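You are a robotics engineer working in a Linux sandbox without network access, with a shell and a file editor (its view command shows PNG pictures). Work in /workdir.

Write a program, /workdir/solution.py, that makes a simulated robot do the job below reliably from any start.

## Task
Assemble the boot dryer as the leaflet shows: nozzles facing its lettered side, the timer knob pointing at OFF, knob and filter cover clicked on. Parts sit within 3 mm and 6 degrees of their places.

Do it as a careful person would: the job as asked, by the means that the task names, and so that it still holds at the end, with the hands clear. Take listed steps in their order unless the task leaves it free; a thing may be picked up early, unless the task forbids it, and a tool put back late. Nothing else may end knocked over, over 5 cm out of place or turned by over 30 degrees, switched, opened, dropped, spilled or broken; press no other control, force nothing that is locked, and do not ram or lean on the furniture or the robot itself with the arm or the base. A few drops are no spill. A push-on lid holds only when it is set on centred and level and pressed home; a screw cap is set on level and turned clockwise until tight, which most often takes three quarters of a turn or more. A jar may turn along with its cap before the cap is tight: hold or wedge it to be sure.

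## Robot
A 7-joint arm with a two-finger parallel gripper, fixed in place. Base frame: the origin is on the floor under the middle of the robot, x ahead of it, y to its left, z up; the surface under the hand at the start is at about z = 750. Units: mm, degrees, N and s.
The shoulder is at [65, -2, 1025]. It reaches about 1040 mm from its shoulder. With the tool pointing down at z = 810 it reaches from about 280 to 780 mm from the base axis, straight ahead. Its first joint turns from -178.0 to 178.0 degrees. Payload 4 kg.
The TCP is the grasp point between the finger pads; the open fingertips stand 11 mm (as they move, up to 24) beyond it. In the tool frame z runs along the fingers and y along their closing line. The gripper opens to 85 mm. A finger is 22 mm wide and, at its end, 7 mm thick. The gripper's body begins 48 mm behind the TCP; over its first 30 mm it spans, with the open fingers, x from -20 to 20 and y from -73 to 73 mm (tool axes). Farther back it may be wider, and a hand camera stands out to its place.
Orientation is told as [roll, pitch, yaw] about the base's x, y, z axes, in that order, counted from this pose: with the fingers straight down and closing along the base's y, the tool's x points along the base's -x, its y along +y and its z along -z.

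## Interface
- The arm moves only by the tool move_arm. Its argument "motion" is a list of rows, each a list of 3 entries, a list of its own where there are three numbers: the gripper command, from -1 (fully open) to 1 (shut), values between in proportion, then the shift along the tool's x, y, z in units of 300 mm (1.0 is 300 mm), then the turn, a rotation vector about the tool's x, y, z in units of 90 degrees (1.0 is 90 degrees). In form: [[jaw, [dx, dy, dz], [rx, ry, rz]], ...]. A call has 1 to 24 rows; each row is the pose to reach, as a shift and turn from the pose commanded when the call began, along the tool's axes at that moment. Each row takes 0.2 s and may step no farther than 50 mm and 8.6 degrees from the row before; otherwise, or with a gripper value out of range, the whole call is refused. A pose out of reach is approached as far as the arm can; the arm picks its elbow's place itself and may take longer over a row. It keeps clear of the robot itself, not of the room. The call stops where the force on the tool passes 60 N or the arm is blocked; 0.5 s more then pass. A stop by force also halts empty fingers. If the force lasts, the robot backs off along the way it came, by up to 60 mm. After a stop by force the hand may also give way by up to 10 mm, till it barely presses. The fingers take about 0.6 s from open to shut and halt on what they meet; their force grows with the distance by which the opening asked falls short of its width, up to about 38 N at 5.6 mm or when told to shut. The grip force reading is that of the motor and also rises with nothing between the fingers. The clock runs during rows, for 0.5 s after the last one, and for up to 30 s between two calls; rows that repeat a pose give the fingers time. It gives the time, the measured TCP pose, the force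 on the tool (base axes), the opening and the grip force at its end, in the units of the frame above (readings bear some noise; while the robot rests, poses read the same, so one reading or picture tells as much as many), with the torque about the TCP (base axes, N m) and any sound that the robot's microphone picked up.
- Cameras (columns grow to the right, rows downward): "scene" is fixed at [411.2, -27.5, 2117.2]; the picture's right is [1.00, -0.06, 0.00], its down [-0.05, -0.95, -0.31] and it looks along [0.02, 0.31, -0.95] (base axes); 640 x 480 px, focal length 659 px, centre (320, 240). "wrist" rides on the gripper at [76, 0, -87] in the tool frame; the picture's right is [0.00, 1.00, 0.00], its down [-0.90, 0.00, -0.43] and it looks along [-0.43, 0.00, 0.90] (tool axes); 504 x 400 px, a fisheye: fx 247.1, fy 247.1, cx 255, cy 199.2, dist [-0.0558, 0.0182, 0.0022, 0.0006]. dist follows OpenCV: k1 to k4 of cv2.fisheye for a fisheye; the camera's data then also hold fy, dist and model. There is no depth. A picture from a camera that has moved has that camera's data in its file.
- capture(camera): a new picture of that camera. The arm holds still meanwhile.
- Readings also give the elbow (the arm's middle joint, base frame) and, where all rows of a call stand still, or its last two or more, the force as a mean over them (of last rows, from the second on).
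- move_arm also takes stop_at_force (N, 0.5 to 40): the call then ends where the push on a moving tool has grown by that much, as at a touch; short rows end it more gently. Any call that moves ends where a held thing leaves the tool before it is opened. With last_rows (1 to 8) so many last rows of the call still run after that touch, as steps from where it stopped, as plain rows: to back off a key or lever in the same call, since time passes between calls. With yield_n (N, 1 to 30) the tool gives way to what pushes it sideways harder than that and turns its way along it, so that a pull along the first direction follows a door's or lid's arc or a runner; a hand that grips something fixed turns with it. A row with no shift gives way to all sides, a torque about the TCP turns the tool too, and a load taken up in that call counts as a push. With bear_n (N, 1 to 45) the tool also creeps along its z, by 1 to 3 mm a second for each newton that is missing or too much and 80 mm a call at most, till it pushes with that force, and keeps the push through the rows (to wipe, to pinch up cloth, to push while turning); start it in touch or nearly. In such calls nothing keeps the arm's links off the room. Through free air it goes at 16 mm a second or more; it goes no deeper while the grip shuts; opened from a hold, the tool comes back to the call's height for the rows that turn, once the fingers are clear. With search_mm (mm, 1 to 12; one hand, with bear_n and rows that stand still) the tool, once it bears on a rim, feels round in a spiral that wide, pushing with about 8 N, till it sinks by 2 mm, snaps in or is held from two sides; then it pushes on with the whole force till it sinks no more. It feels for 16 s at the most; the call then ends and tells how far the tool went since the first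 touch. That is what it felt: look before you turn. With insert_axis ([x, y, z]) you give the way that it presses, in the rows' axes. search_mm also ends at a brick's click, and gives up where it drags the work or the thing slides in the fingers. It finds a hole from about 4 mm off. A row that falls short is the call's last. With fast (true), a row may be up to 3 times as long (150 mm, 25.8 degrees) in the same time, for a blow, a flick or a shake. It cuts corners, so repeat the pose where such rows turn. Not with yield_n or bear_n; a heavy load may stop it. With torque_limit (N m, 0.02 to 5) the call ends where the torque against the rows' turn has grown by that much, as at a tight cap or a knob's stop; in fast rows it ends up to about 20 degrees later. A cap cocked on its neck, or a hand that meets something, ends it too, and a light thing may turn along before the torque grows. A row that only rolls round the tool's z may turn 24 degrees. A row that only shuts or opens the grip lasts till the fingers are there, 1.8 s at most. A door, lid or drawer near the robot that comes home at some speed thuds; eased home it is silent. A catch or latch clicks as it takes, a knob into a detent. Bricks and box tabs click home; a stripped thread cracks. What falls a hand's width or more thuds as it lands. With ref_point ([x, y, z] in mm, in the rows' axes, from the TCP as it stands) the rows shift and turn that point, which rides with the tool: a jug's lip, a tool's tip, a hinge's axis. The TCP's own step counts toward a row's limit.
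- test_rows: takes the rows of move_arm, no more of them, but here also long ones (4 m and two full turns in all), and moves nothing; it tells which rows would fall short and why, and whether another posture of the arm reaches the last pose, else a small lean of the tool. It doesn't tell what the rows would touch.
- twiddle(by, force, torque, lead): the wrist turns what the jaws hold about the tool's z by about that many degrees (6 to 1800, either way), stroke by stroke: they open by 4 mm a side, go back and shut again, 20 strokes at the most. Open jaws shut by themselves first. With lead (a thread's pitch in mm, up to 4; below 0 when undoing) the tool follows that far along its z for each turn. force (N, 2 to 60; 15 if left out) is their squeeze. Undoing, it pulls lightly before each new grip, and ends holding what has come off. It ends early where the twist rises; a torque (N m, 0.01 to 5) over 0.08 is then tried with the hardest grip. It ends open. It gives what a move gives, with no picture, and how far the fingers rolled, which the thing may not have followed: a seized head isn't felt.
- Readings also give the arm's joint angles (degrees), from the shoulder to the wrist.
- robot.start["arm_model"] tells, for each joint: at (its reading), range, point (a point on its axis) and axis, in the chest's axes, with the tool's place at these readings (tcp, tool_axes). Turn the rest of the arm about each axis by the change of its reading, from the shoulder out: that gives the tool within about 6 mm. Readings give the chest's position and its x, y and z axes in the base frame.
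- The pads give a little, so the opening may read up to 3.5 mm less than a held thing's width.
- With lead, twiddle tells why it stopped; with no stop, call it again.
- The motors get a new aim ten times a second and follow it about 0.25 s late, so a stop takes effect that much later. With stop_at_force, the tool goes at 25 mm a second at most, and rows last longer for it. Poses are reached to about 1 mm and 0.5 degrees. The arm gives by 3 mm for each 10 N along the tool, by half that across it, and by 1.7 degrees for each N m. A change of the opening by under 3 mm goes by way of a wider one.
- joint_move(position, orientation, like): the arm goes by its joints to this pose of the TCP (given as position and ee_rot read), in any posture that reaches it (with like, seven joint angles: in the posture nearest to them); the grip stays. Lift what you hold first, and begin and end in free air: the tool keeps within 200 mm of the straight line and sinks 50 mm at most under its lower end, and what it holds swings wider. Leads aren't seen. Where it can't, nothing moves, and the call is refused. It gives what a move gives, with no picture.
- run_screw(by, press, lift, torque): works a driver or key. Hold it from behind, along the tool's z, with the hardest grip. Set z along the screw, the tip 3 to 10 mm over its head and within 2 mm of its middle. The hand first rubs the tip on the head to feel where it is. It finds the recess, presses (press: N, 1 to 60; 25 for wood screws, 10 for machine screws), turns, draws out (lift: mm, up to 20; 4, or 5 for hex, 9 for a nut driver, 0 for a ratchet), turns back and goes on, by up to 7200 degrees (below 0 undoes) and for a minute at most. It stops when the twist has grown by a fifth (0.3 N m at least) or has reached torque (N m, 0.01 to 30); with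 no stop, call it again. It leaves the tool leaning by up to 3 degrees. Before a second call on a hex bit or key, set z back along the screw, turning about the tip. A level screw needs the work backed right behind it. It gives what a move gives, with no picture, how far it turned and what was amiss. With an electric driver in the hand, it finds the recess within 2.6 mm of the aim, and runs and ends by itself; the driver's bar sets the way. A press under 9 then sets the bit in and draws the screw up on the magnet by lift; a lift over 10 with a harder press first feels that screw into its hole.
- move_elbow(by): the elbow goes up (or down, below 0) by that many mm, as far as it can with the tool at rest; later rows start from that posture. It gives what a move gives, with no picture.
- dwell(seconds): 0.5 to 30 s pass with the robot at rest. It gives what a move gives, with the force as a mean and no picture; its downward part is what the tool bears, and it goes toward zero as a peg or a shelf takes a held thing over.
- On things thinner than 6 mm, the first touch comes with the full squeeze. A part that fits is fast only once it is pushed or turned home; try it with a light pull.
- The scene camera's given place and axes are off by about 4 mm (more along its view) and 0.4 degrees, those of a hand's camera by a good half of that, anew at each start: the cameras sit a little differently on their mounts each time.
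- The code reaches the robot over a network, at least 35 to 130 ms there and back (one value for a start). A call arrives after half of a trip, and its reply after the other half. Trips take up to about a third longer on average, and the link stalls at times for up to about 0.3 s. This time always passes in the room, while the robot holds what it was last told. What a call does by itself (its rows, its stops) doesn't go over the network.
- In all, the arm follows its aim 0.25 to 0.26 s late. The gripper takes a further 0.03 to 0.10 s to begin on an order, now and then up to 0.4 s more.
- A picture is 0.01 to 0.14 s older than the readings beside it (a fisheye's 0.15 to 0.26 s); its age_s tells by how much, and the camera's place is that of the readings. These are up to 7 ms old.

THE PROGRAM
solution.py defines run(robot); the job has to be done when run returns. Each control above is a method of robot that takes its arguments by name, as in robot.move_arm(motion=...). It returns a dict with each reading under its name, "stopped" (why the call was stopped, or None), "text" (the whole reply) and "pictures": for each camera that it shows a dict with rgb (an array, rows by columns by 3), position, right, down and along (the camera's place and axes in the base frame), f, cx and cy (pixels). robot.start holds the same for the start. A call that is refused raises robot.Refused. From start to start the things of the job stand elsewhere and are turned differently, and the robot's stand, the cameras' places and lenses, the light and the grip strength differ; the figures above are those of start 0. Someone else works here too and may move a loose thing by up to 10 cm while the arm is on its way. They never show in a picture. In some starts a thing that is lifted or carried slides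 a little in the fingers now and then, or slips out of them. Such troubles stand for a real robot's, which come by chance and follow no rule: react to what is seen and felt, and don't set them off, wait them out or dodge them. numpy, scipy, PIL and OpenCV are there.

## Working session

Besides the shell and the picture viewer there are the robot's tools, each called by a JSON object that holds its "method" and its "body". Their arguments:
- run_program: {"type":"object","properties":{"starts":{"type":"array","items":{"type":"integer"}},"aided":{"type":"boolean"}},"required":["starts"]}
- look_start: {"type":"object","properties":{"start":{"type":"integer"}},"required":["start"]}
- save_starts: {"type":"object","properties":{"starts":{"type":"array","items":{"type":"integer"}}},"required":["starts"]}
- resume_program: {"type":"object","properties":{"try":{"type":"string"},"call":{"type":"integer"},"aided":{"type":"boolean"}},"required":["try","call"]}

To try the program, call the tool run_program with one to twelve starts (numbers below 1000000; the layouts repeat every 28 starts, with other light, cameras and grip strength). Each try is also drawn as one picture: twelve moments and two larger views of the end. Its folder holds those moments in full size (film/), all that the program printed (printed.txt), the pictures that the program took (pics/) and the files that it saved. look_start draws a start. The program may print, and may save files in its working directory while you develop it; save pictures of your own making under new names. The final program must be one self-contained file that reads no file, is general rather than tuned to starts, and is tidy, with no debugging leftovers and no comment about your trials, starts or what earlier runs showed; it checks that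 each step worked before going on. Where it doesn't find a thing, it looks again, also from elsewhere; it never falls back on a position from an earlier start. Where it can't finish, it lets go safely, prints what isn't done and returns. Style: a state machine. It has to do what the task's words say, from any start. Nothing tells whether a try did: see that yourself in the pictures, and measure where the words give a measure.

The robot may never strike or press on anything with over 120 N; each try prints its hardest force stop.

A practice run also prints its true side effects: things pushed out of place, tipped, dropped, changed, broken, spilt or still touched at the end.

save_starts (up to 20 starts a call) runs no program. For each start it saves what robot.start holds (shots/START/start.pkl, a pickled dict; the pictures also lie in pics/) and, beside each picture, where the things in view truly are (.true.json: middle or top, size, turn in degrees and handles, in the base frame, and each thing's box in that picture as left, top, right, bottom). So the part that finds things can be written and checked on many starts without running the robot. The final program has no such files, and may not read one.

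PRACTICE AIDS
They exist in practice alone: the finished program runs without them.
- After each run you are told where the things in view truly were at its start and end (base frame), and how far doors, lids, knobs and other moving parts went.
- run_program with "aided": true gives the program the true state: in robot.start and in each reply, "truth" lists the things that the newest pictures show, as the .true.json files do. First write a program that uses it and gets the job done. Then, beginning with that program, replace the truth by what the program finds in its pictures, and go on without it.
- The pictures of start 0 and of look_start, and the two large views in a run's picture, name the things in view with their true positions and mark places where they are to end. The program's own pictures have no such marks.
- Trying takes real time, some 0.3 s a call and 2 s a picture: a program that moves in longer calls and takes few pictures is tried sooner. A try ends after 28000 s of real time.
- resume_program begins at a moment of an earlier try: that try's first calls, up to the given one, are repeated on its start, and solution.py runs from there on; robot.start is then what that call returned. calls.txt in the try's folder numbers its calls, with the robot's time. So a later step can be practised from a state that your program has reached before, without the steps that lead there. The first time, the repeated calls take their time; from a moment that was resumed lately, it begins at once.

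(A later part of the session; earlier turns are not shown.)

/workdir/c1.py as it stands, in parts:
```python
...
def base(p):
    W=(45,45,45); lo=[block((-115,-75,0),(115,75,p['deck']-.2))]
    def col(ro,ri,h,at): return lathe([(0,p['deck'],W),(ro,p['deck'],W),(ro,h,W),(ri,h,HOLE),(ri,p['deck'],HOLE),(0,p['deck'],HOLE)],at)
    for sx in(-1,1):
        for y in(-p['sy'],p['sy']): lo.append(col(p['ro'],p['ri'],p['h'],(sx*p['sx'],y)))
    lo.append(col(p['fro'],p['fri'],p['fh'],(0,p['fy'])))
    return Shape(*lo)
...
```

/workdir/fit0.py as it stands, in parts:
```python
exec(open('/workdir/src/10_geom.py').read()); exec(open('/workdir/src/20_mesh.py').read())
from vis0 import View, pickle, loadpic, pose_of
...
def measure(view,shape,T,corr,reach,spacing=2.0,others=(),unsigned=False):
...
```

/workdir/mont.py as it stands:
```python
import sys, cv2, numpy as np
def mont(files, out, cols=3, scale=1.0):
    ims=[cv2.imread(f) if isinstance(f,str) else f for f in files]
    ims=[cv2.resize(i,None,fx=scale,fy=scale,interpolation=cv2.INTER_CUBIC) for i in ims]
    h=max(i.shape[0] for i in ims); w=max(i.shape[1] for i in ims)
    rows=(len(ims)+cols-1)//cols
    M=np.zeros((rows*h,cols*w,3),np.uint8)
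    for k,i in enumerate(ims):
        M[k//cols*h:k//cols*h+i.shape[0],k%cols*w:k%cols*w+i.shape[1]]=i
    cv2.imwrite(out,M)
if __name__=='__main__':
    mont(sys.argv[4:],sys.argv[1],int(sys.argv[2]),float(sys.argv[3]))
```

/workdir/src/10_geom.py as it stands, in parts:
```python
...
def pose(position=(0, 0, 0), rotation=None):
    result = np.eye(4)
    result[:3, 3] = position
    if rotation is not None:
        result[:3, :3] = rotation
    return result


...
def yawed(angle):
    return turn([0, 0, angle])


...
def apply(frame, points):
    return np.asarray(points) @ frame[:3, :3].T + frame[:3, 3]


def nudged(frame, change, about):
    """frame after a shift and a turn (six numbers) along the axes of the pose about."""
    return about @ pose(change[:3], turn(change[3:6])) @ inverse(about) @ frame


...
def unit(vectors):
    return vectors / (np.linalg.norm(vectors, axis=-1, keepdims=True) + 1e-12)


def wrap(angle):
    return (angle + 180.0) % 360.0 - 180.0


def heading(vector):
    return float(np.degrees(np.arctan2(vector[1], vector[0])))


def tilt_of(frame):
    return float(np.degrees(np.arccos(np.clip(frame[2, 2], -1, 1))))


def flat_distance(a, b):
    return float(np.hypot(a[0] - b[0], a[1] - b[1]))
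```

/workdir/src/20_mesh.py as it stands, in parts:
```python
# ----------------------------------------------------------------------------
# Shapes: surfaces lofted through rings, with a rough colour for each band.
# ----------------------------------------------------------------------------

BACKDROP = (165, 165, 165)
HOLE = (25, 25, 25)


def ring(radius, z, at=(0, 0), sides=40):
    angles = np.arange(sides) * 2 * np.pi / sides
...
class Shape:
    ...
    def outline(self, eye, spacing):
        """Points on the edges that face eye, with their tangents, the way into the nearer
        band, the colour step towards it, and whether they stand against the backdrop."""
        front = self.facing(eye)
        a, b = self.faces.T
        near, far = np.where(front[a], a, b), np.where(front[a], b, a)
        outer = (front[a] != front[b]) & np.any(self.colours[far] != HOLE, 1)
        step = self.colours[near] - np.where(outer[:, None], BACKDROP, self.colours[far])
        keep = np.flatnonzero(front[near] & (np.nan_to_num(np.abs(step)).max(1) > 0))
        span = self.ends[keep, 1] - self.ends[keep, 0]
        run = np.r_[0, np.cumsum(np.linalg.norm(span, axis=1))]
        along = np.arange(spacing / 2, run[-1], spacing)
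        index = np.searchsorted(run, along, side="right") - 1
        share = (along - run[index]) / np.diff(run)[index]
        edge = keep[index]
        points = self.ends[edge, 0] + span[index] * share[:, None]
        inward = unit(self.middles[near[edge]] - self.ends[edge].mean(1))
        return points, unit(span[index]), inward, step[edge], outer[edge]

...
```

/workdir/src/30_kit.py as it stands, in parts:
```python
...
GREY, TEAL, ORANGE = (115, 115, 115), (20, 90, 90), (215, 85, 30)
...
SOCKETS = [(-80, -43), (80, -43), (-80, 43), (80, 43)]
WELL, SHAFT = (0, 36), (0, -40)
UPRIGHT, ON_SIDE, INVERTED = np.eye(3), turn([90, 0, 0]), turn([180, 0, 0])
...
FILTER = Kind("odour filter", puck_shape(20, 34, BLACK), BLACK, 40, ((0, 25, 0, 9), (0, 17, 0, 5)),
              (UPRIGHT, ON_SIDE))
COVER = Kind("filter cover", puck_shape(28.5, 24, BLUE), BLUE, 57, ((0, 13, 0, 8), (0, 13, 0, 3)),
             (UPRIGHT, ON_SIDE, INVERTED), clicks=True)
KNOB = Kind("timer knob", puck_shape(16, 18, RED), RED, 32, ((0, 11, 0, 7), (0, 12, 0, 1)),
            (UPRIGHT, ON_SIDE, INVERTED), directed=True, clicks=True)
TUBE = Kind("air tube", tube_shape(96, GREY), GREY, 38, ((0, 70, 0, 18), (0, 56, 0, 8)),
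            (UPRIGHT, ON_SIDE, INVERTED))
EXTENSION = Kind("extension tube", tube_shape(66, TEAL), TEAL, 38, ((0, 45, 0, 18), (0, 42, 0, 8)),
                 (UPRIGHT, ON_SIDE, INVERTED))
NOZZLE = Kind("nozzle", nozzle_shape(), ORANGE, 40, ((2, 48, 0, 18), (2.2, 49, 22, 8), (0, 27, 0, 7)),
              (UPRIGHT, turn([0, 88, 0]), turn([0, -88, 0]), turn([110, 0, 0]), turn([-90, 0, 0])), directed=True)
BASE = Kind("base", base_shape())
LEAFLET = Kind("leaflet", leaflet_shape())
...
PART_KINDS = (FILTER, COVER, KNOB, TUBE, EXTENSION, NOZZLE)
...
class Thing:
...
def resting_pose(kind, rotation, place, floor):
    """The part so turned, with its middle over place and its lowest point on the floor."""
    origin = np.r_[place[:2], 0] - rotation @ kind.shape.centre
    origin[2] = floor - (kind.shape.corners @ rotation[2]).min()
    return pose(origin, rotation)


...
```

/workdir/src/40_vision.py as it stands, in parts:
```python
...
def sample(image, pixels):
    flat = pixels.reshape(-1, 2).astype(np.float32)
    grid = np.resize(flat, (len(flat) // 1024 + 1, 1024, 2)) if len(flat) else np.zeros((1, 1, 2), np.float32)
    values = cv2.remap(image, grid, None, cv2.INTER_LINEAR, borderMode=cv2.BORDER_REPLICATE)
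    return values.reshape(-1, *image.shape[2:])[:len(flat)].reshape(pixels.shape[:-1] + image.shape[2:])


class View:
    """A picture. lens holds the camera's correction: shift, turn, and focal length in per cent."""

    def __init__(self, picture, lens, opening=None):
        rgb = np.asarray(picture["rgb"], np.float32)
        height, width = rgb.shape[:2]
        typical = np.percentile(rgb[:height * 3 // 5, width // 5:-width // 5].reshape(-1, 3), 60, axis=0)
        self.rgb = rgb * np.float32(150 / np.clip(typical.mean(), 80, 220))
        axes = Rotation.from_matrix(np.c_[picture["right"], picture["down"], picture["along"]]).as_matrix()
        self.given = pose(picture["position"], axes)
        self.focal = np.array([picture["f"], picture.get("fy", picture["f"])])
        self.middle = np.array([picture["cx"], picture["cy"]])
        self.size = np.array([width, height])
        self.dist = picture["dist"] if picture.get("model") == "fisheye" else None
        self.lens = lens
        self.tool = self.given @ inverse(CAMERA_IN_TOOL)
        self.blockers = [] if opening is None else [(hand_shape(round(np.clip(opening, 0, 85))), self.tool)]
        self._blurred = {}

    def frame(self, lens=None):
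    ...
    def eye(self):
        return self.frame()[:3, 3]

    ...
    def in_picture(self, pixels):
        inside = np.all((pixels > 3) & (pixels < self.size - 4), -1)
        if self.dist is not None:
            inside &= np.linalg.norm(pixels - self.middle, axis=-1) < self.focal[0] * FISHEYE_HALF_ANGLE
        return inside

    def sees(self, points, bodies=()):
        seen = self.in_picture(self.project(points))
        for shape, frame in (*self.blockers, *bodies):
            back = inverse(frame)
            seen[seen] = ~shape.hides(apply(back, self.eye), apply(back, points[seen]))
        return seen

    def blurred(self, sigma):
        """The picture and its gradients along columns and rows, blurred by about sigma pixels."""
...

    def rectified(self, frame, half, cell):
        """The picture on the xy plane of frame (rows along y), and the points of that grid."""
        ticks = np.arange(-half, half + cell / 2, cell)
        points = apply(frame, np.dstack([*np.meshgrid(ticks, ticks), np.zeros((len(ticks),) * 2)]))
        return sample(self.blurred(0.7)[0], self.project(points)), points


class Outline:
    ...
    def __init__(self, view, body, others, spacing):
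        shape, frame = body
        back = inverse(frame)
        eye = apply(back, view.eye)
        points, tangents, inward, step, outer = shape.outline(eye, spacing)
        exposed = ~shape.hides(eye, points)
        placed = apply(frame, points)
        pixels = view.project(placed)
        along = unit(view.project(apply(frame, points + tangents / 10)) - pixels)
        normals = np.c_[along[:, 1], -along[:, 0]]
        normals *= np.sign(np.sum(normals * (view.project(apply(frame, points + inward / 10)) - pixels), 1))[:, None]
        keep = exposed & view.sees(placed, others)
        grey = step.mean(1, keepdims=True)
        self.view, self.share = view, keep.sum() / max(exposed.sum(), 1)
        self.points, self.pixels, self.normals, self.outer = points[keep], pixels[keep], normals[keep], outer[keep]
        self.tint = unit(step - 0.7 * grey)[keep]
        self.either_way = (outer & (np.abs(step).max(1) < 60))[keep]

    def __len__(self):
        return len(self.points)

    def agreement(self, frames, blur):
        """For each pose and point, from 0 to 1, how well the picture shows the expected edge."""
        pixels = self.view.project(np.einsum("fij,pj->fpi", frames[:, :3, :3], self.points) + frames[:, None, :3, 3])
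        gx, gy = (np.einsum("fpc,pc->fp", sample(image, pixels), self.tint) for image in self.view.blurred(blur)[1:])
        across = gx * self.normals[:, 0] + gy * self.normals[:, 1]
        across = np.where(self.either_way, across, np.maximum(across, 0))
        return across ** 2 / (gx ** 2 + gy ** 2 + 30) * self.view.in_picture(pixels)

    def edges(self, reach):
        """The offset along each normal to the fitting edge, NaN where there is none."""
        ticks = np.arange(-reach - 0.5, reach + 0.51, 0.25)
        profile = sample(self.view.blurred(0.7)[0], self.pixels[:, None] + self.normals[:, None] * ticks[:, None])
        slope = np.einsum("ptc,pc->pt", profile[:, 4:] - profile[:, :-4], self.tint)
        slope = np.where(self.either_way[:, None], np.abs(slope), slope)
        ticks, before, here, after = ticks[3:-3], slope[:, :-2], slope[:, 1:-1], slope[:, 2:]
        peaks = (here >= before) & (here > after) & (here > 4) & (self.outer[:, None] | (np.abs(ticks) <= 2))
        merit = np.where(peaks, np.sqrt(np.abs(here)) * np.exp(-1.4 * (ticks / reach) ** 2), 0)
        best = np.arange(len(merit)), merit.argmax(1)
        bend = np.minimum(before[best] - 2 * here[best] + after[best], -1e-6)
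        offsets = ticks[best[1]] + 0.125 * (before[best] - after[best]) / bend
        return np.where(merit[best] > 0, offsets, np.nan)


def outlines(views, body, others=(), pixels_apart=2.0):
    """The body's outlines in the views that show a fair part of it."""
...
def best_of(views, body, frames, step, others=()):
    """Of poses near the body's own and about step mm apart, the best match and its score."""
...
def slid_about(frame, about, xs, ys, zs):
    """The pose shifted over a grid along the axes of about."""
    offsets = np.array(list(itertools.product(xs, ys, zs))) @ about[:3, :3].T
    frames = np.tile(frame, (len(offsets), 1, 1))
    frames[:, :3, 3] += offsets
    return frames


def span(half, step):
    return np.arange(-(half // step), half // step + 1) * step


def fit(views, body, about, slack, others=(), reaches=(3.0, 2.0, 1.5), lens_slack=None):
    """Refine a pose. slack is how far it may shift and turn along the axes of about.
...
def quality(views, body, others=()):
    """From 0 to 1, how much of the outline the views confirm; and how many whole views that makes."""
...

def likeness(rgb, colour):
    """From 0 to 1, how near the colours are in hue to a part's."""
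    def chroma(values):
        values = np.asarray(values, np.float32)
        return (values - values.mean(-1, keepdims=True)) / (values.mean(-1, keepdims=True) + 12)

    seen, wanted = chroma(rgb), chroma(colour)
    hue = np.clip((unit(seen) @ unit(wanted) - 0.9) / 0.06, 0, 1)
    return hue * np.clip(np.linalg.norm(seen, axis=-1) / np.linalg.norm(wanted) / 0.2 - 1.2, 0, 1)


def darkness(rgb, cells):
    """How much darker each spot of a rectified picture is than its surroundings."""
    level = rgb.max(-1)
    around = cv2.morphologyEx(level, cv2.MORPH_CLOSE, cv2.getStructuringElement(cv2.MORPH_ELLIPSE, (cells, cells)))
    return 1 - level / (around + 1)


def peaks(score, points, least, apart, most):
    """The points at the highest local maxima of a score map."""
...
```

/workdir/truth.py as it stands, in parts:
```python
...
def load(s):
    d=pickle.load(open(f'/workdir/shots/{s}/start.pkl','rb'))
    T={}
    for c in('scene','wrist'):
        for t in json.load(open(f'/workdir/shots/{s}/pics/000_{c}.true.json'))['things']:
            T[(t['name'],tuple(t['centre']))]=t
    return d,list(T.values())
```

View /workdir/v/a.png

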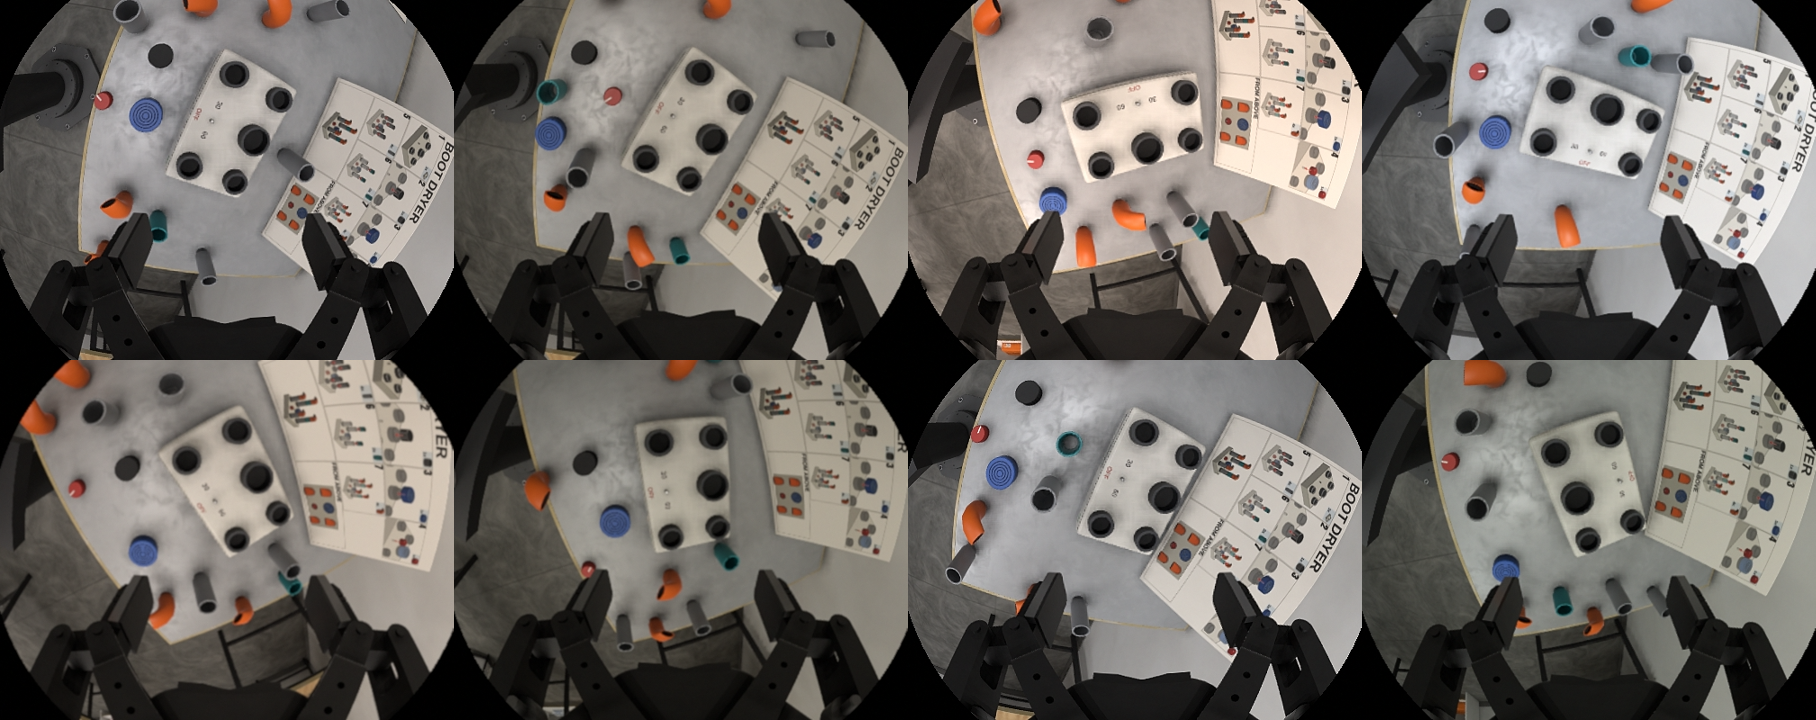

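```bash
cd /workdir && python - <<'EOF'
import re
p='src/20_mesh.py'; s=open(p).read()
s=s.replace('''        """Points on the edges that face eye, with their tangents, the way into the nearer
        band, the colour step towards it, and whether they stand against the backdrop."""''','''        """Points on the edges that face eye, with their tangents, the way into the nearer
        band, its colour, the colour step towards it, and whether they stand against the backdrop."""''')
s=s.replace("return points, unit(span[index]), inward, step[edge], outer[edge]","return points, unit(span[index]), inward, self.colours[near[edge]], step[edge], outer[edge]")
open(p,'w').write(s)

p='src/40_vision.py'; s=open(p).read()
a=s.index('def likeness'); b=s.index('def darkness')
s=s[:a]+s[b:]
s=s.replace('''class View:
''','''def ramp(values, zero, one):
    return np.clip((values - zero) / (one - zero), 0, 1)


def chroma(rgb):
    rgb = np.asarray(rgb, np.float32)
    level = rgb.mean(-1, keepdims=True)
    return (rgb - level) / (level + 12)


def likeness(rgb, colour):
    """From 0 to 1, how well each pixel could be a lit or shaded patch of that colour."""
    seen, wanted = chroma(rgb), chroma(colour)
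    strength, full = np.linalg.norm(seen, axis=-1), np.linalg.norm(wanted)
    if full > 0.1:
        return ramp(unit(seen) @ unit(wanted), 0.85, 0.94) * ramp(strength / full, 0.2, 0.4)
    level = rgb.mean(-1)
    return ramp(strength, 0.3, 0.2) * ramp(level, colour[0] + 70, colour[0] + 40) * ramp(level / colour[0], 0, 0.2)


class View:
''')
s=s.replace("self.rgb = rgb * np.float32(150 / np.clip(typical.mean(), 80, 220))",
"""cast = np.clip(typical / typical.mean(), 0.87, 1.15)
        self.rgb = rgb * np.float32(150 / np.clip(typical.mean(), 100, 220) / cast)""")
s=s.replace("        self._blurred = {}\n","        self._blurred, self._like = {}, {}\n")
s=s.replace('''    def rectified(''','''    def like(self, colour):
        if colour not in self._like:
            self._like[colour] = likeness(self.blurred(0.7)[0], colour).astype(np.float32)
        return self._like[colour]

    def rectified(''')
s=s.replace("points, tangents, inward, step, outer = shape.outline(eye, spacing)","points, tangents, inward, colours, step, outer = shape.outline(eye, spacing)")
s=s.replace('''        self.either_way = (outer & (np.abs(step).max(1) < 60))[keep]
''','''        self.either_way = (outer & (np.abs(step).max(1) < 60))[keep]
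        self.fills = [(colour, self.outer & np.all(colours[keep] == colour, 1))
                      for colour in set(map(tuple, colours[keep & outer]))]
''')
s=s.replace('''    def agreement(''','''    def filled(self, pixels):
        """From 0 to 1, whether these pixels (rows of one per point) have the body's colour."""
        fill = np.ones(pixels.shape[:-1])
        for colour, which in self.fills:
            fill[:, which] = sample(self.view.like(colour), pixels[:, which])
        return fill

    def agreement(''')
s=s.replace('''        return across ** 2 / (gx ** 2 + gy ** 2 + 30) * self.view.in_picture(pixels)''','''        fill = self.filled(pixels + self.normals * (1.3 + blur))
        return across ** 2 / (gx ** 2 + gy ** 2 + 30) * fill * self.view.in_picture(pixels)''')
s=s.replace('''        merit = np.where(peaks, np.sqrt''','''        peaks &= self.filled(self.pixels + self.normals * (ticks[:, None, None] + 1.5)).T > 0.3
        merit = np.where(peaks, np.sqrt''')
a=s.index('def darkness'); tail=s[a:]; s=s[:a]
open(p,'w').write(s)
open('src/45_find.py','w').write('''# ----------------------------------------------------------------------------
# Finding things on the table.
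# ----------------------------------------------------------------------------

CELL = 4.0
LEVEL = np.eye(4)


'''+tail.rstrip()+'''


class TableMap:
    """A square of the table as some views show it, at the height of a level plane."""

    def __init__(self, views, middle, half, height, others=()):
        self.patches, self.seen = [], []
        for view in views:
            patch, self.points = view.rectified(pose((*middle[:2], height)), half, CELL)
            coarse = self.points[::3, ::3]
            seen = view.sees(coarse.reshape(-1, 3), others).reshape(coarse.shape[:2]).astype(np.float32)
            self.patches.append(patch)
            self.seen.append(cv2.resize(seen, patch.shape[:2]) > 0.9)
        self.times_seen = np.sum(self.seen, 0)

    def mean(self, measure, blur):
        total = sum(measure(patch) * seen for patch, seen in zip(self.patches, self.seen))
        return cv2.GaussianBlur(np.float32(total / (self.times_seen + 0.3)), (0, 0), blur / CELL)

    def bare(self):
        """Where some view shows nothing but the smooth, grey table top."""
        found = False
        for patch, seen in zip(self.patches, self.seen):
            level = patch.mean(-1)
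            rough = cv2.morphologyEx(level, cv2.MORPH_GRADIENT, np.ones((3, 3))) > 0.16 * level
            found = found | seen & ~rough & (level > 100) & (np.linalg.norm(chroma(patch), axis=-1) < 0.1)
        return found


def scan(views, shape, starts, half, step, others=()):
    """The best match among the start poses, each slid over the table by up to half."""
    ticks = span(half, step)
    return max((best_of(views, (shape, start), slid_about(start, LEVEL, ticks, ticks, [0]), step, others)
                for start in starts), key=lambda match: match[1])


def turned_about(frame, point, angles):
    return [nudged(frame, [0, 0, 0, 0, 0, angle], pose(point)) for angle in angles]


def find_base(views, floor):
    """The pose of the empty base, found by its five dark collars; or None."""
    collars = np.array([(*np.subtract(at, WELL), 0) for at in SOCKETS])
    angles = np.arange(0, 360, 3)
    guesses = []
    for view in views:
        table = TableMap([view], view.eye, 640, floor + 64)
        dark = table.mean(lambda patch: darkness(patch, 19), 8)
        for well in peaks(dark, table.points, 0.3, 30, 40):
            places = np.array([well + collars @ yawed(angle).T for angle in angles])
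            scores = sample(dark, (places - table.points[0, 0])[..., :2] / CELL).min(1)
            rotation = yawed(angles[scores.argmax()])
            guesses.append((scores.max(), pose(np.r_[well[:2], floor] - rotation @ (*WELL, 0), rotation)))
    for _, frame in sorted(guesses, key=lambda guess: -guess[0])[:4]:
        frame = scan(views, BASE.shape, turned_about(frame, frame[:3, 3], span(4, 2)), 9, 3)[0]
        frame = fit(views, (BASE.shape, frame), frame, [5, 5, 3, 0, 0, 3])
        score, weight = quality(views, (BASE.shape, frame))
        if score > 0.45 and weight > 0.6:
            return frame
    return None


def find_leaflet(views, base):
    """The pose of the leaflet, which stands near the base and roughly faces it; or None."""
    matches = []
    for angle in range(0, 360, 5):
        facing = pose(base[:3, 3], yawed(angle))
        start = facing @ pose((0, 270, 0))
        frames = slid_about(start, facing, span(180, 15), span(120, 10), [0])
        matches.append(best_of(views, (LEAFLET.shape, start), frames, 12))
    best, best_score = None, 0.3
    for frame, _ in sorted(matches, key=lambda match: -match[1])[:8]:
        frame = scan(views, LEAFLET.shape, turned_about(frame, frame[:3, 3], span(3, 1.5)), 12, 4)[0]
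        frame = fit(views, (LEAFLET.shape, frame), frame, [5, 5, 0, 0, 0, 2])
        score = quality(views, (LEAFLET.shape, frame))[0]
        if score > best_score:
            best, best_score = frame, score
    return best


def refit(views, thing, others, slack=4.0):
    """The part's pose refined on the table, and how well the views confirm it."""
    upright = tilt_of(thing.frame) % 180 < 1
    spin = 8 if thing.kind is NOZZLE or not upright else 0
    freedom = [slack, slack, 0.3, 0, 0, spin]
    frame = fit(views, thing.body, pose(thing.centre), freedom, others)
    return frame, *quality(views, (thing.kind.shape, frame), others)


def find_parts(views, kind, rests, middle, half, floor, others, most):
    """Parts of a kind in a square of the table, as (score, thing), the best first."""
    found = []
    for rest in rests:
        height = apply(resting_pose(kind, rest, middle, floor), kind.shape.centre)[2]
        table = TableMap(views, middle, half, height, others)
        if np.ptp(kind.colour):
            score = table.mean(lambda patch: likeness(patch, kind.colour), 6)
        else:
            score = table.mean(lambda patch: likeness(patch, kind.colour) * darkness(patch, 19), 6) * 2.5
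        angles = range(0, 360, 15) if kind is NOZZLE or rest is ON_SIDE else [0]
        for place in peaks(score, table.points, 0.3, 30, most):
            near = sorted(views, key=lambda view: np.linalg.norm(view.eye - place))[:5]
            starts = [resting_pose(kind, yawed(angle) @ rest, place, floor) for angle in angles]
            frame, rough = scan(near, kind.shape, starts, 15, 3, others)
            if rough > 0.25:
                frame, score, weight = refit(near, Thing(kind, frame), others)
                found.append((score * weight / (weight + 0.2), Thing(kind, frame)))
    return sorted(found, key=lambda match: -match[0])


''')
EOF
cat > lib.py <<'EOF'
import glob,pickle,time,sys
for f in sorted(glob.glob('/workdir/src/[1-7]*.py')): exec(compile(open(f).read(),f,'exec'))
from mont import mont
NAMES={'grey air tube':TUBE,'orange nozzle':NOZZLE,'teal extension tube':EXTENSION,'black odour filter':FILTER,'blue filter cover':COVER,'red timer knob':KNOB,'boot dryer base':BASE,'leaflet':LEAFLET}
def draw(v,bodies,others=(),z=2):
    im=cv2.resize(np.clip(v.rgb[:,:,::-1],0,255).astype(np.uint8),None,fx=z,fy=z,interpolation=cv2.INTER_CUBIC)
    for body in bodies:
      for o in outlines([v],body,[b for b in others if b[1] is not body[1]]):
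        e=o.edges(1.5)
        for q,k in zip(o.pixels,e): cv2.circle(im,tuple(np.round((q+.5)*z-.5).astype(int)),1,(0,255,0) if abs(k)<1 else (255,0,255),-1)
    return im
EOF
cat > t3.py <<'EOF'
from lib import *
np.set_printoptions(suppress=True,linewidth=200)
for f in sorted(glob.glob('runs/01[01]*/survey.pkl')):
    D=pickle.load(open(f,'rb')); lens=np.zeros(7); t=time.time()
    V={l['tag']:View(l['pic'],lens,l['read']['width']) for l in D['log']}
    tb=[x for x in D['truth'] if 'base' in x['name']][0]
    out=[]
    for k in V:
        B=find_base([V[k]],750); out.append('%s:%s'%(k,'-' if B is None else '%.0f'%np.linalg.norm(B[:2,3]-tb['centre'][:2])))
    t1=time.time()-t; t=time.time()
    B=find_base([V['A']],750); W=[V[k] for k in('A','T+','T-','L1','R1')]
    B=fit(W,(BASE.shape,B),B,[20,20,10,0,0,10],reaches=(5,3,2,1.5,1.5),lens_slack=[3,3,3,.4,.4,.4,.5])
    L=find_leaflet(W,B)
    print(f[5:16],' '.join(out),'%.1fs'%t1,(B[:3,3]-tb['centre']+[0,0,37]).round(1),lens.round(2),np.round(quality(W,(BASE.shape,B)),2),None if L is None else (L[:2,3].round(),round(heading(L[:,0])),np.round(quality(W,(LEAFLET.shape,L)),2)),'%.1fs'%(time.time()-t))
EOF
python t3.py
```

```text
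010_start21 first:4 A:2 T+:1 L1:3 L2:3 L3:4 R3:4 R2:- R1:2 T-:3 1.4s [-0.4 -0.9  1.3] [-0.83  1.46 -0.35 -0.02  0.18  0.23  0.4 ] [0.92 5.  ] (array([ 727., -540.]), -88, array([0.82, 1.7 ])) 9.0s
010_start5/ first:6 A:4 T+:1 L1:3 L2:3 L3:4 R3:5 R2:4 R1:5 T-:4 1.2s [ 1.6  0.9 -1.5] [ 2.18  0.92  0.16 -0.14 -0.03 -0.02  0.16] [0.9 5. ] (array([623., 668.]), -41, array([0.7, 2.2])) 8.8s
011_start12 first:4 A:2 T+:3 L1:1 L2:0 L3:- R3:4 R2:3 R1:2 T-:4 1.3s [ 1.7 -0.5 -2.2] [ 1.95  0.53  5.81  0.12 -0.06  0.03  0.24] [0.95 5.  ] (array([984., 138.]), -89, array([0.69, 2.17])) 8.7s
011_start17 first:3 A:3 T+:2 L1:3 L2:3 L3:- R3:- R2:2 R1:2 T-:2 1.5s [ 0.6  0.5 -1.2] [-1.95 -0.59  1.28 -0.29  0.09 -0.03  0.05] [0.91 5.  ] (array([671., 701.]), -52, array([0.68, 2.22])) 8.8s
011_start2/ first:4 A:4 T+:4 L1:4 L2:- L3:4 R3:4 R2:- R1:4 T-:2 1.4s [-0.  1. -1.] [ 1.49  1.56  0.34 -0.12  0.03 -0.12  0.23] [0.95 4.99] (array([675., 521.]), -46, array([0.75, 2.  ])) 8.5s
011_start24 first:- A:2 T+:0 L1:2 L2:- L3:1 R3:4 R2:- R1:3 T-:3 1.6s [ 0.4  1.3 -0.1] [ 2.38 -0.73 -0.27 -0.01 -0.08 -0.35 -0.02] [0.93 5.  ] (array([630., 633.]), -42, array([0.67, 2.17])) 9.3s
011_start27 first:5 A:2 T+:5 L1:2 L2:- L3:3 R3:5 R2:- R1:4 T-:2 1.5s [ 1.1  0.4 -0.3] [ 1.74  0.62  4.08  0.14 -0.04 -0.04  0.89] [0.86 5.  ] (array([ 378., -728.]), -133, array([0.76, 2.15])) 9.7s
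011_start43 first:4 A:3 T+:1 L1:2 L2:- L3:1 R3:4 R2:- R1:4 T-:3 1.4s [ 1.2  0.1 -0.9] [ 0.26  2.59 -2.61  0.22  0.28 -0.06  0.29] [0.88 5.  ] (array([738., 442.]), -38, array([0.69, 2.02])) 9.8s
011_start48 first:0 A:1 T+:3 L1:1 L2:1 L3:- R3:- R2:0 R1:1 T-:3 1.6s [-0.7 -1.5  0.7] [-0.74  1.47  0.42 -0.    0.04 -0.02  0.3 ] [0.94 5.  ] (array([538., 779.]), -47, array([0.73, 2.35])) 10.0s
011_start9/ first:3 A:1 T+:1 L1:1 L2:- L3:2 R3:1 R2:- R1:1 T-:1 1.5s [ 0.8  0.6 -1.4] [-0.66 -1.51  0.64 -0.08 -0.09  0.21  0.2 ] [0.93 5.  ] (array([665., 513.]), -55, array([0.68, 2.22])) 10.2s
```

```bash
cd /workdir && cat > t4.py <<'EOF'
from lib import *
np.set_printoptions(suppress=True,linewidth=200)
import os
cache=pickle.load(open('t4.cache','rb')) if os.path.exists('t4.cache') else {}
tags=sys.argv[1].split(',')
for f in sorted(glob.glob('runs/01[01]*/survey.pkl')):
    D=pickle.load(open(f,'rb')); lens=np.zeros(7); t=time.time()
    V={l['tag']:View(l['pic'],lens,l['read']['width']) for l in D['log']}
    if f not in cache:
        B=find_base([V['A']],750); W=[V[k] for k in('A','T+','T-','L1','R1')]
        B=fit(W,(BASE.shape,B),B,[20,20,10,0,0,10],reaches=(5,3,2,1.5,1.5),lens_slack=[3,3,3,.4,.4,.4,.5])
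        cache[f]=B,find_leaflet(W[:3],B),lens.copy(); pickle.dump(cache,open('t4.cache','wb'))
    B,L,lens[:]=cache[f]; W=[V[k] for k in tags]; others=[(BASE.shape,B),(LEAFLET.shape,L)]
    print(f[5:16]); t=time.time(); line=''
    for kind in PART_KINDS:
        T=[x for x in D['truth'] if NAMES.get(x['name']) is kind]
        res=find_parts(W,kind,[UPRIGHT],B[:3,3],520,B[2,3],others,14)
        s=''; hit=0
        for sc,th in res:
            c=th.frame[:3,3]+(th.frame[:3,:3]@[0,-9.5,0] if kind is NOZZLE else 0)
            x=min(T,key=lambda x:flat_distance(x['centre'],c)); d=flat_distance(x['centre'],c)
            if d<6: hit+=1; s+=' %.2f'%sc+('(%.0f)'%wrap(heading(th.frame[:,0])-x['yaw']) if kind is NOZZLE else '')
            elif sc>.15: s+=' X%.2f@%d'%(sc,d)
        line+=' | %s %d/%d:%s'%(kind.name[-6:],hit,len(T),s)
    print(line,'%.1fs'%(time.time()-t))
EOF
python t4.py A,T+,T-,L1,R1,L3,R3
```

```text
010_start21
 | filter 1/1: 0.95 X0.39@459 X0.32@330 X0.32@390 X0.32@67 X0.25@382 X0.20@559 X0.20@354 X0.16@583 |  cover 1/1: 0.91 X0.15@682 | r knob 1/1: 0.85 X0.48@289 X0.45@228 X0.37@252 X0.28@176 | r tube 3/4: 0.75 0.70 0.68 X0.31@61 X0.24@83 X0.24@70 X0.22@44 X0.21@72 X0.19@77 X0.17@87 X0.16@42 | n tube 2/2: 0.67 0.66 | nozzle 4/4: 0.82(1) 0.80(-0) 0.78(-0) 0.72(0) X0.25@272 X0.16@255 7.0s
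010_start5/
 | filter 1/1: 0.95 X0.37@443 X0.37@443 X0.36@277 X0.31@332 X0.30@437 X0.22@659 X0.21@573 X0.21@645 X0.15@370 |  cover 1/1: 0.91 | r knob 1/1: 0.87 X0.86@683 X0.41@357 X0.39@178 X0.34@259 X0.27@261 | r tube 3/4: 0.73 0.67 0.61 X0.32@269 X0.30@179 X0.30@178 X0.28@7 X0.28@430 X0.26@6 X0.22@364 X0.17@111 | n tube 2/2: 0.68 0.65 | nozzle 4/4: 0.82(-1) 0.80(0) 0.74(-0) 0.73(0) X0.16@311 7.5s
011_start12
 | filter 1/1: 0.94 X0.43@318 X0.40@448 X0.39@337 X0.37@338 X0.35@330 X0.23@319 X0.21@350 X0.17@354 X0.16@631 |  cover 1/1: 0.91 | r knob 1/1: 0.87 X0.82@637 X0.45@328 X0.38@198 X0.30@330 X0.26@231 | r tube 2/4: 0.71 0.71 X0.31@123 X0.29@80 X0.24@299 X0.23@129 X0.19@267 X0.17@452 X0.17@283 X0.16@168 | n tube 2/2: 0.76 0.70 | nozzle 4/4: 0.78(0) 0.77(0) 0.77(1) 0.72(-1) X0.17@375 8.4s
011_start17
 | filter 1/1: 0.94 X0.42@433 X0.37@374 X0.36@364 X0.23@440 X0.22@185 X0.20@368 X0.20@755 X0.19@621 X0.18@248 X0.17@280 X0.16@359 X0.16@576 |  cover 1/1: 0.86 | r knob 1/1: 0.85 X0.83@584 X0.43@295 X0.38@236 X0.37@198 X0.35@215 | r tube 2/4: 0.73 0.62 X0.30@222 X0.30@533 X0.29@222 X0.28@178 X0.22@260 X0.20@162 X0.17@64 | n tube 2/2: 0.70 0.64 X0.16@646 | nozzle 4/4: 0.82(-1) 0.78(1) 0.75(1) 0.74(-0) 7.0s
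011_start2/
 | filter 1/1: 0.95 X0.40@392 X0.36@393 X0.35@357 X0.35@394 X0.33@383 X0.29@733 X0.27@159 X0.19@507 |  cover 1/1: 0.93 | r knob 1/1: X0.90@657 0.87 X0.42@202 X0.39@200 X0.26@267 X0.15@347 | r tube 3/4: 0.76 0.58 0.51 X0.29@260 X0.29@261 X0.26@158 X0.22@78 X0.21@78 X0.18@80 X0.15@22 X0.15@56 | n tube 2/2: 0.77 0.68 | nozzle 4/4: 0.86(-1) 0.84(0) 0.80(-1) 0.77(-0) 6.8s
011_start24
 | filter 1/1: 0.94 X0.37@309 X0.33@335 X0.30@327 X0.28@472 X0.28@433 X0.24@200 X0.23@714 X0.19@800 X0.18@322 X0.15@633 |  cover 1/1: 0.91 | r knob 1/1: 0.89 X0.86@607 X0.52@316 X0.36@216 X0.36@330 X0.34@228 | r tube 4/4: 0.79 0.77 0.67 0.67 X0.33@155 X0.30@97 X0.24@474 X0.17@12 X0.16@364 X0.16@309 | n tube 2/2: 0.74 0.65 X0.19@382 | nozzle 4/4: 0.85(-1) 0.82(-0) 0.77(-1) 0.75(1) 6.3s
011_start27
 | filter 1/1: 0.94 X0.33@274 X0.32@347 X0.30@336 X0.30@462 X0.26@341 X0.24@103 X0.22@385 X0.21@221 X0.17@604 X0.16@354 |  cover 1/1: 0.89 | r knob 1/1: X0.82@538 0.82 X0.43@140 X0.40@446 X0.37@197 X0.32@301 | r tube 4/4: 0.65 0.50 0.43 0.43 X0.32@96 X0.27@218 X0.21@220 X0.20@364 X0.19@232 X0.16@556 X0.15@426 | n tube 2/2: 0.66 0.48 | nozzle 4/4: 0.76(1) 0.73(0) 0.70(0) 0.66(-1) X0.18@233 X0.16@150 6.2s
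011_start43
 | filter 1/1: 0.92 X0.40@421 X0.40@386 X0.33@323 X0.32@415 X0.31@761 X0.31@319 X0.22@311 X0.19@199 X0.18@453 |  cover 1/1: 0.91 | r knob 1/1: X0.87@712 0.84 X0.48@233 X0.35@414 X0.30@181 X0.29@206 | r tube 5/4: 0.70 0.59 0.45 0.43 0.38 X0.32@210 X0.30@104 X0.21@281 X0.18@90 X0.17@188 X0.16@37 | n tube 2/2: 0.69 0.61 | nozzle 4/4: 0.80(0) 0.74(-1) 0.73(1) 0.72(0) 6.7s
011_start48
 | filter 1/1: 0.95 X0.40@377 X0.38@447 X0.37@447 X0.36@367 X0.35@768 X0.28@774 X0.28@169 X0.23@328 X0.18@282 X0.17@655 X0.17@725 |  cover 1/1: 0.92 | r knob 1/1: X0.86@661 0.81 X0.39@287 X0.36@343 X0.31@277 X0.27@139 | r tube 3/4: 0.71 0.64 0.60 X0.26@327 X0.25@327 X0.24@300 X0.22@309 X0.20@116 X0.19@245 X0.18@269 X0.17@263 X0.17@318 | n tube 2/2: 0.75 0.67 X0.18@368 | nozzle 4/4: 0.81(-0) 0.76(0) 0.74(0) 0.74(0) X0.15@149 X0.15@376 6.2s
011_start9/
 | filter 1/1: 0.95 X0.49@573 X0.45@473 X0.33@212 X0.32@213 X0.26@122 X0.26@230 X0.22@215 X0.22@849 X0.19@645 X0.16@457 X0.16@675 |  cover 1/1: 0.92 | r knob 1/1: X0.90@547 0.89 X0.34@162 X0.34@254 X0.30@484 X0.27@356 | r tube 3/4: 0.70 0.70 0.68 X0.44@7 X0.32@122 X0.29@378 X0.28@378 X0.21@560 X0.17@14 X0.17@259 X0.17@118 | n tube 2/2: 0.76 0.75 | nozzle 4/4: 0.78(0) 0.75(0) 0.75(1) 0.68(-0) 6.9s
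```

```bash
cd /workdir && cat > t5.py <<'EOF'
from lib import *
cache=pickle.load(open('t4.cache','rb')); ims=[]
for f in ['runs/011_start12/survey.pkl','runs/011_start43/survey.pkl']:
    D=pickle.load(open(f,'rb')); lens=np.zeros(7)
    V={l['tag']:View(l['pic'],lens,l['read']['width']) for l in D['log']}
    B,L,lens[:]=cache[f]; W=[V[k] for k in 'A,T+,T-,L1,R1,L3,R3'.split(',')]; others=[(BASE.shape,B),(LEAFLET.shape,L)]
    def show(m,table):
        im=cv2.cvtColor(cv2.resize(np.clip(m*255,0,255).astype(np.uint8),None,fx=2,fy=2),cv2.COLOR_GRAY2BGR)
        for x in D['truth']:
            if 'grey air' in x['name']: cv2.circle(im,tuple(((np.array(x['centre'][:2])-table.points[0,0,:2])/CELL*2).astype(int)),14,(0,255,0),1)
        ims.append(im)
    for h in (48,96):
        table=TableMap(W,B[:3,3],520,B[2,3]+h,others)
        show(table.mean(lambda patch: likeness(patch, GREY) * darkness(patch, 19), 6) * 2.5,table)
    table=TableMap(W,B[:3,3],520,B[2,3],others); show(table.bare()*.8,table)
mont(ims,'v/a.png',3,1)
EOF
python t5.py
```

```text
(no output)
```

View /workdir/v/a.png

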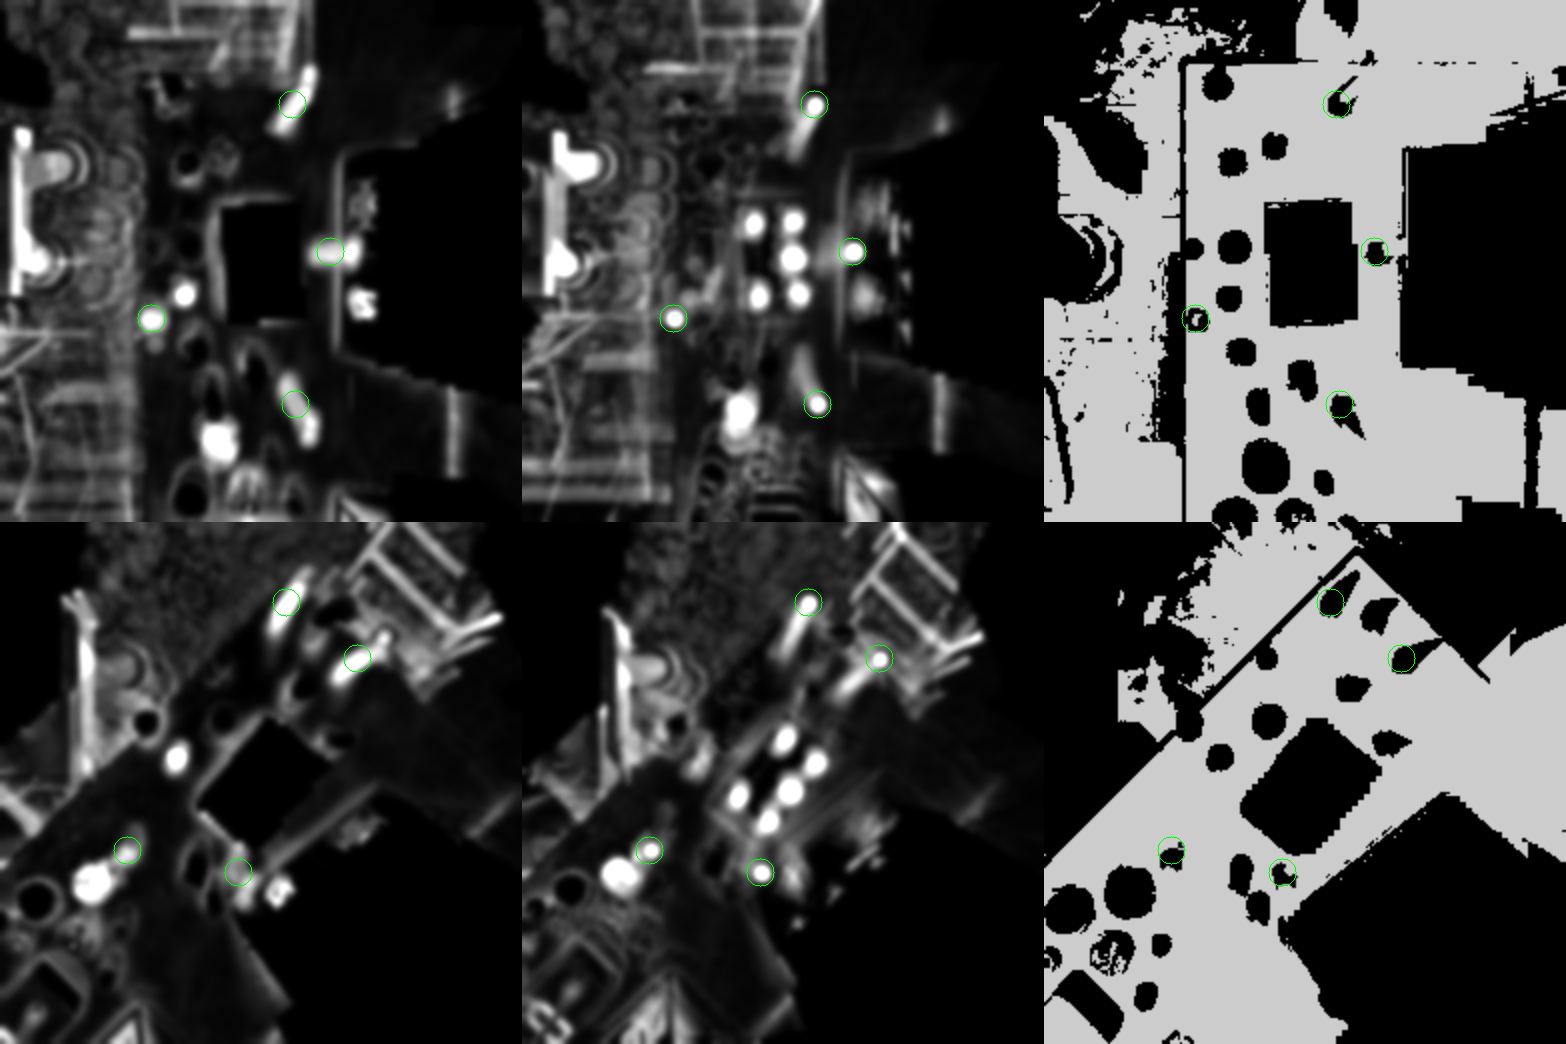

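```bash
cd /workdir && python - <<'EOF'
p='src/45_find.py'; s=open(p).read()
a=s.index('def find_parts')
s=s[:a]+'''def likely_places(views, kind, top, middle, half, floor, others, most):
    """Where the views show the kind's colour at all heights up to top."""
    def measure(patch):
        return likeness(patch, kind.colour) * (1 if np.ptp(kind.colour) else 2.5 * darkness(patch, 19))

    shares = (0.2, 0.6, 0.97) if top > 60 else (0.5,)
    tables = [TableMap(views, middle, half, floor + share * top, others) for share in shares]
    score = np.prod([table.mean(measure, 6) for table in tables], 0) ** (1 / len(tables))
    return peaks(score, tables[0].points, 0.25, 30, most)


def find_parts(views, kind, rests, middle, half, floor, others, most):
    """Parts of a kind in a square of the table, as (score, thing), the best first."""
    found = []
    for rest in rests:
        top = np.ptp(kind.shape.corners @ rest[2])
        angles = range(0, 360, 15) if kind is NOZZLE or rest is ON_SIDE else [0]
        for place in likely_places(views, kind, top, middle, half, floor, others, most):
            near = sorted(views, key=lambda view: np.linalg.norm(view.eye - place))[:5]
            starts = [resting_pose(kind, yawed(angle) @ rest, place, floor) for angle in angles]
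            frame, rough = scan(near, kind.shape, starts, 18, 3, others)
            if rough > 0.2:
                frame, score, weight = refit(near, Thing(kind, frame), others)
                found.append((score * weight / (weight + 0.2), Thing(kind, frame)))
    return sorted(found, key=lambda match: -match[0])


'''
open(p,'w').write(s)
EOF
sed -i 's/elif sc>.15/elif sc>.3/; s/for kind in PART_KINDS:/for kind in ([globals()[k] for k in sys.argv[2].split(",")] if len(sys.argv)>2 else PART_KINDS):/' t4.py; python t4.py A,T+,T-,L1,R1,L3,R3 TUBE,EXTENSION,NOZZLE
```

```text
010_start21
 | r tube 4/4: 0.76 0.70 0.67 0.52 X0.32@62 | n tube 2/2: 0.66 0.66 | nozzle 4/4: 0.82(1) 0.80(-0) 0.79(0) 0.73(1) 5.8s
010_start5/
 | r tube 4/4: 0.73 0.69 0.67 0.61 X0.32@268 X0.31@426 | n tube 2/2: 0.68 0.65 | nozzle 4/4: 0.82(-1) 0.79(0) 0.74(0) 0.74(-0) 5.6s
011_start12
 | r tube 4/4: 0.73 0.72 0.71 0.71 | n tube 2/2: 0.75 0.68 | nozzle 4/4: 0.78(0) 0.77(1) 0.77(0) 0.72(-1) 6.3s
011_start17
 | r tube 4/4: 0.75 0.74 0.65 0.63 | n tube 2/2: 0.70 0.64 | nozzle 4/4: 0.81(-1) 0.79(1) 0.75(1) 0.74(-0) 6.0s
011_start2/
 | r tube 4/4: 0.75 0.68 0.58 0.51 | n tube 2/2: 0.76 0.68 | nozzle 4/4: 0.86(-1) 0.84(1) 0.80(-0) 0.76(-0) 6.2s
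011_start24
 | r tube 4/4: 0.79 0.77 0.67 0.67 X0.35@155 | n tube 2/2: 0.73 0.65 | nozzle 4/4: 0.84(-1) 0.82(-0) 0.77(-1) 0.76(0) 6.0s
011_start27
 | r tube 4/4: 0.65 0.55 0.49 X0.32@96 0.29 | n tube 2/2: 0.66 0.50 | nozzle 4/4: 0.76(1) 0.73(0) 0.71(0) 0.67(-1) 5.1s
011_start43
 | r tube 4/4: 0.72 0.71 0.60 0.45 X0.33@211 | n tube 2/2: 0.69 0.61 | nozzle 4/4: 0.80(0) 0.75(-1) 0.73(0) 0.72(0) 6.3s
011_start48
 | r tube 4/4: 0.73 0.71 0.65 0.60 | n tube 2/2: 0.75 0.66 | nozzle 4/4: 0.81(-0) 0.74(0) 0.74(0) 0.74(0) 5.8s
011_start9/
 | r tube 4/4: 0.74 0.70 0.70 0.69 X0.30@543 | n tube 2/2: 0.76 0.75 | nozzle 4/4: 0.78(0) 0.76(1) 0.75(1) 0.66(0) 6.6s
```

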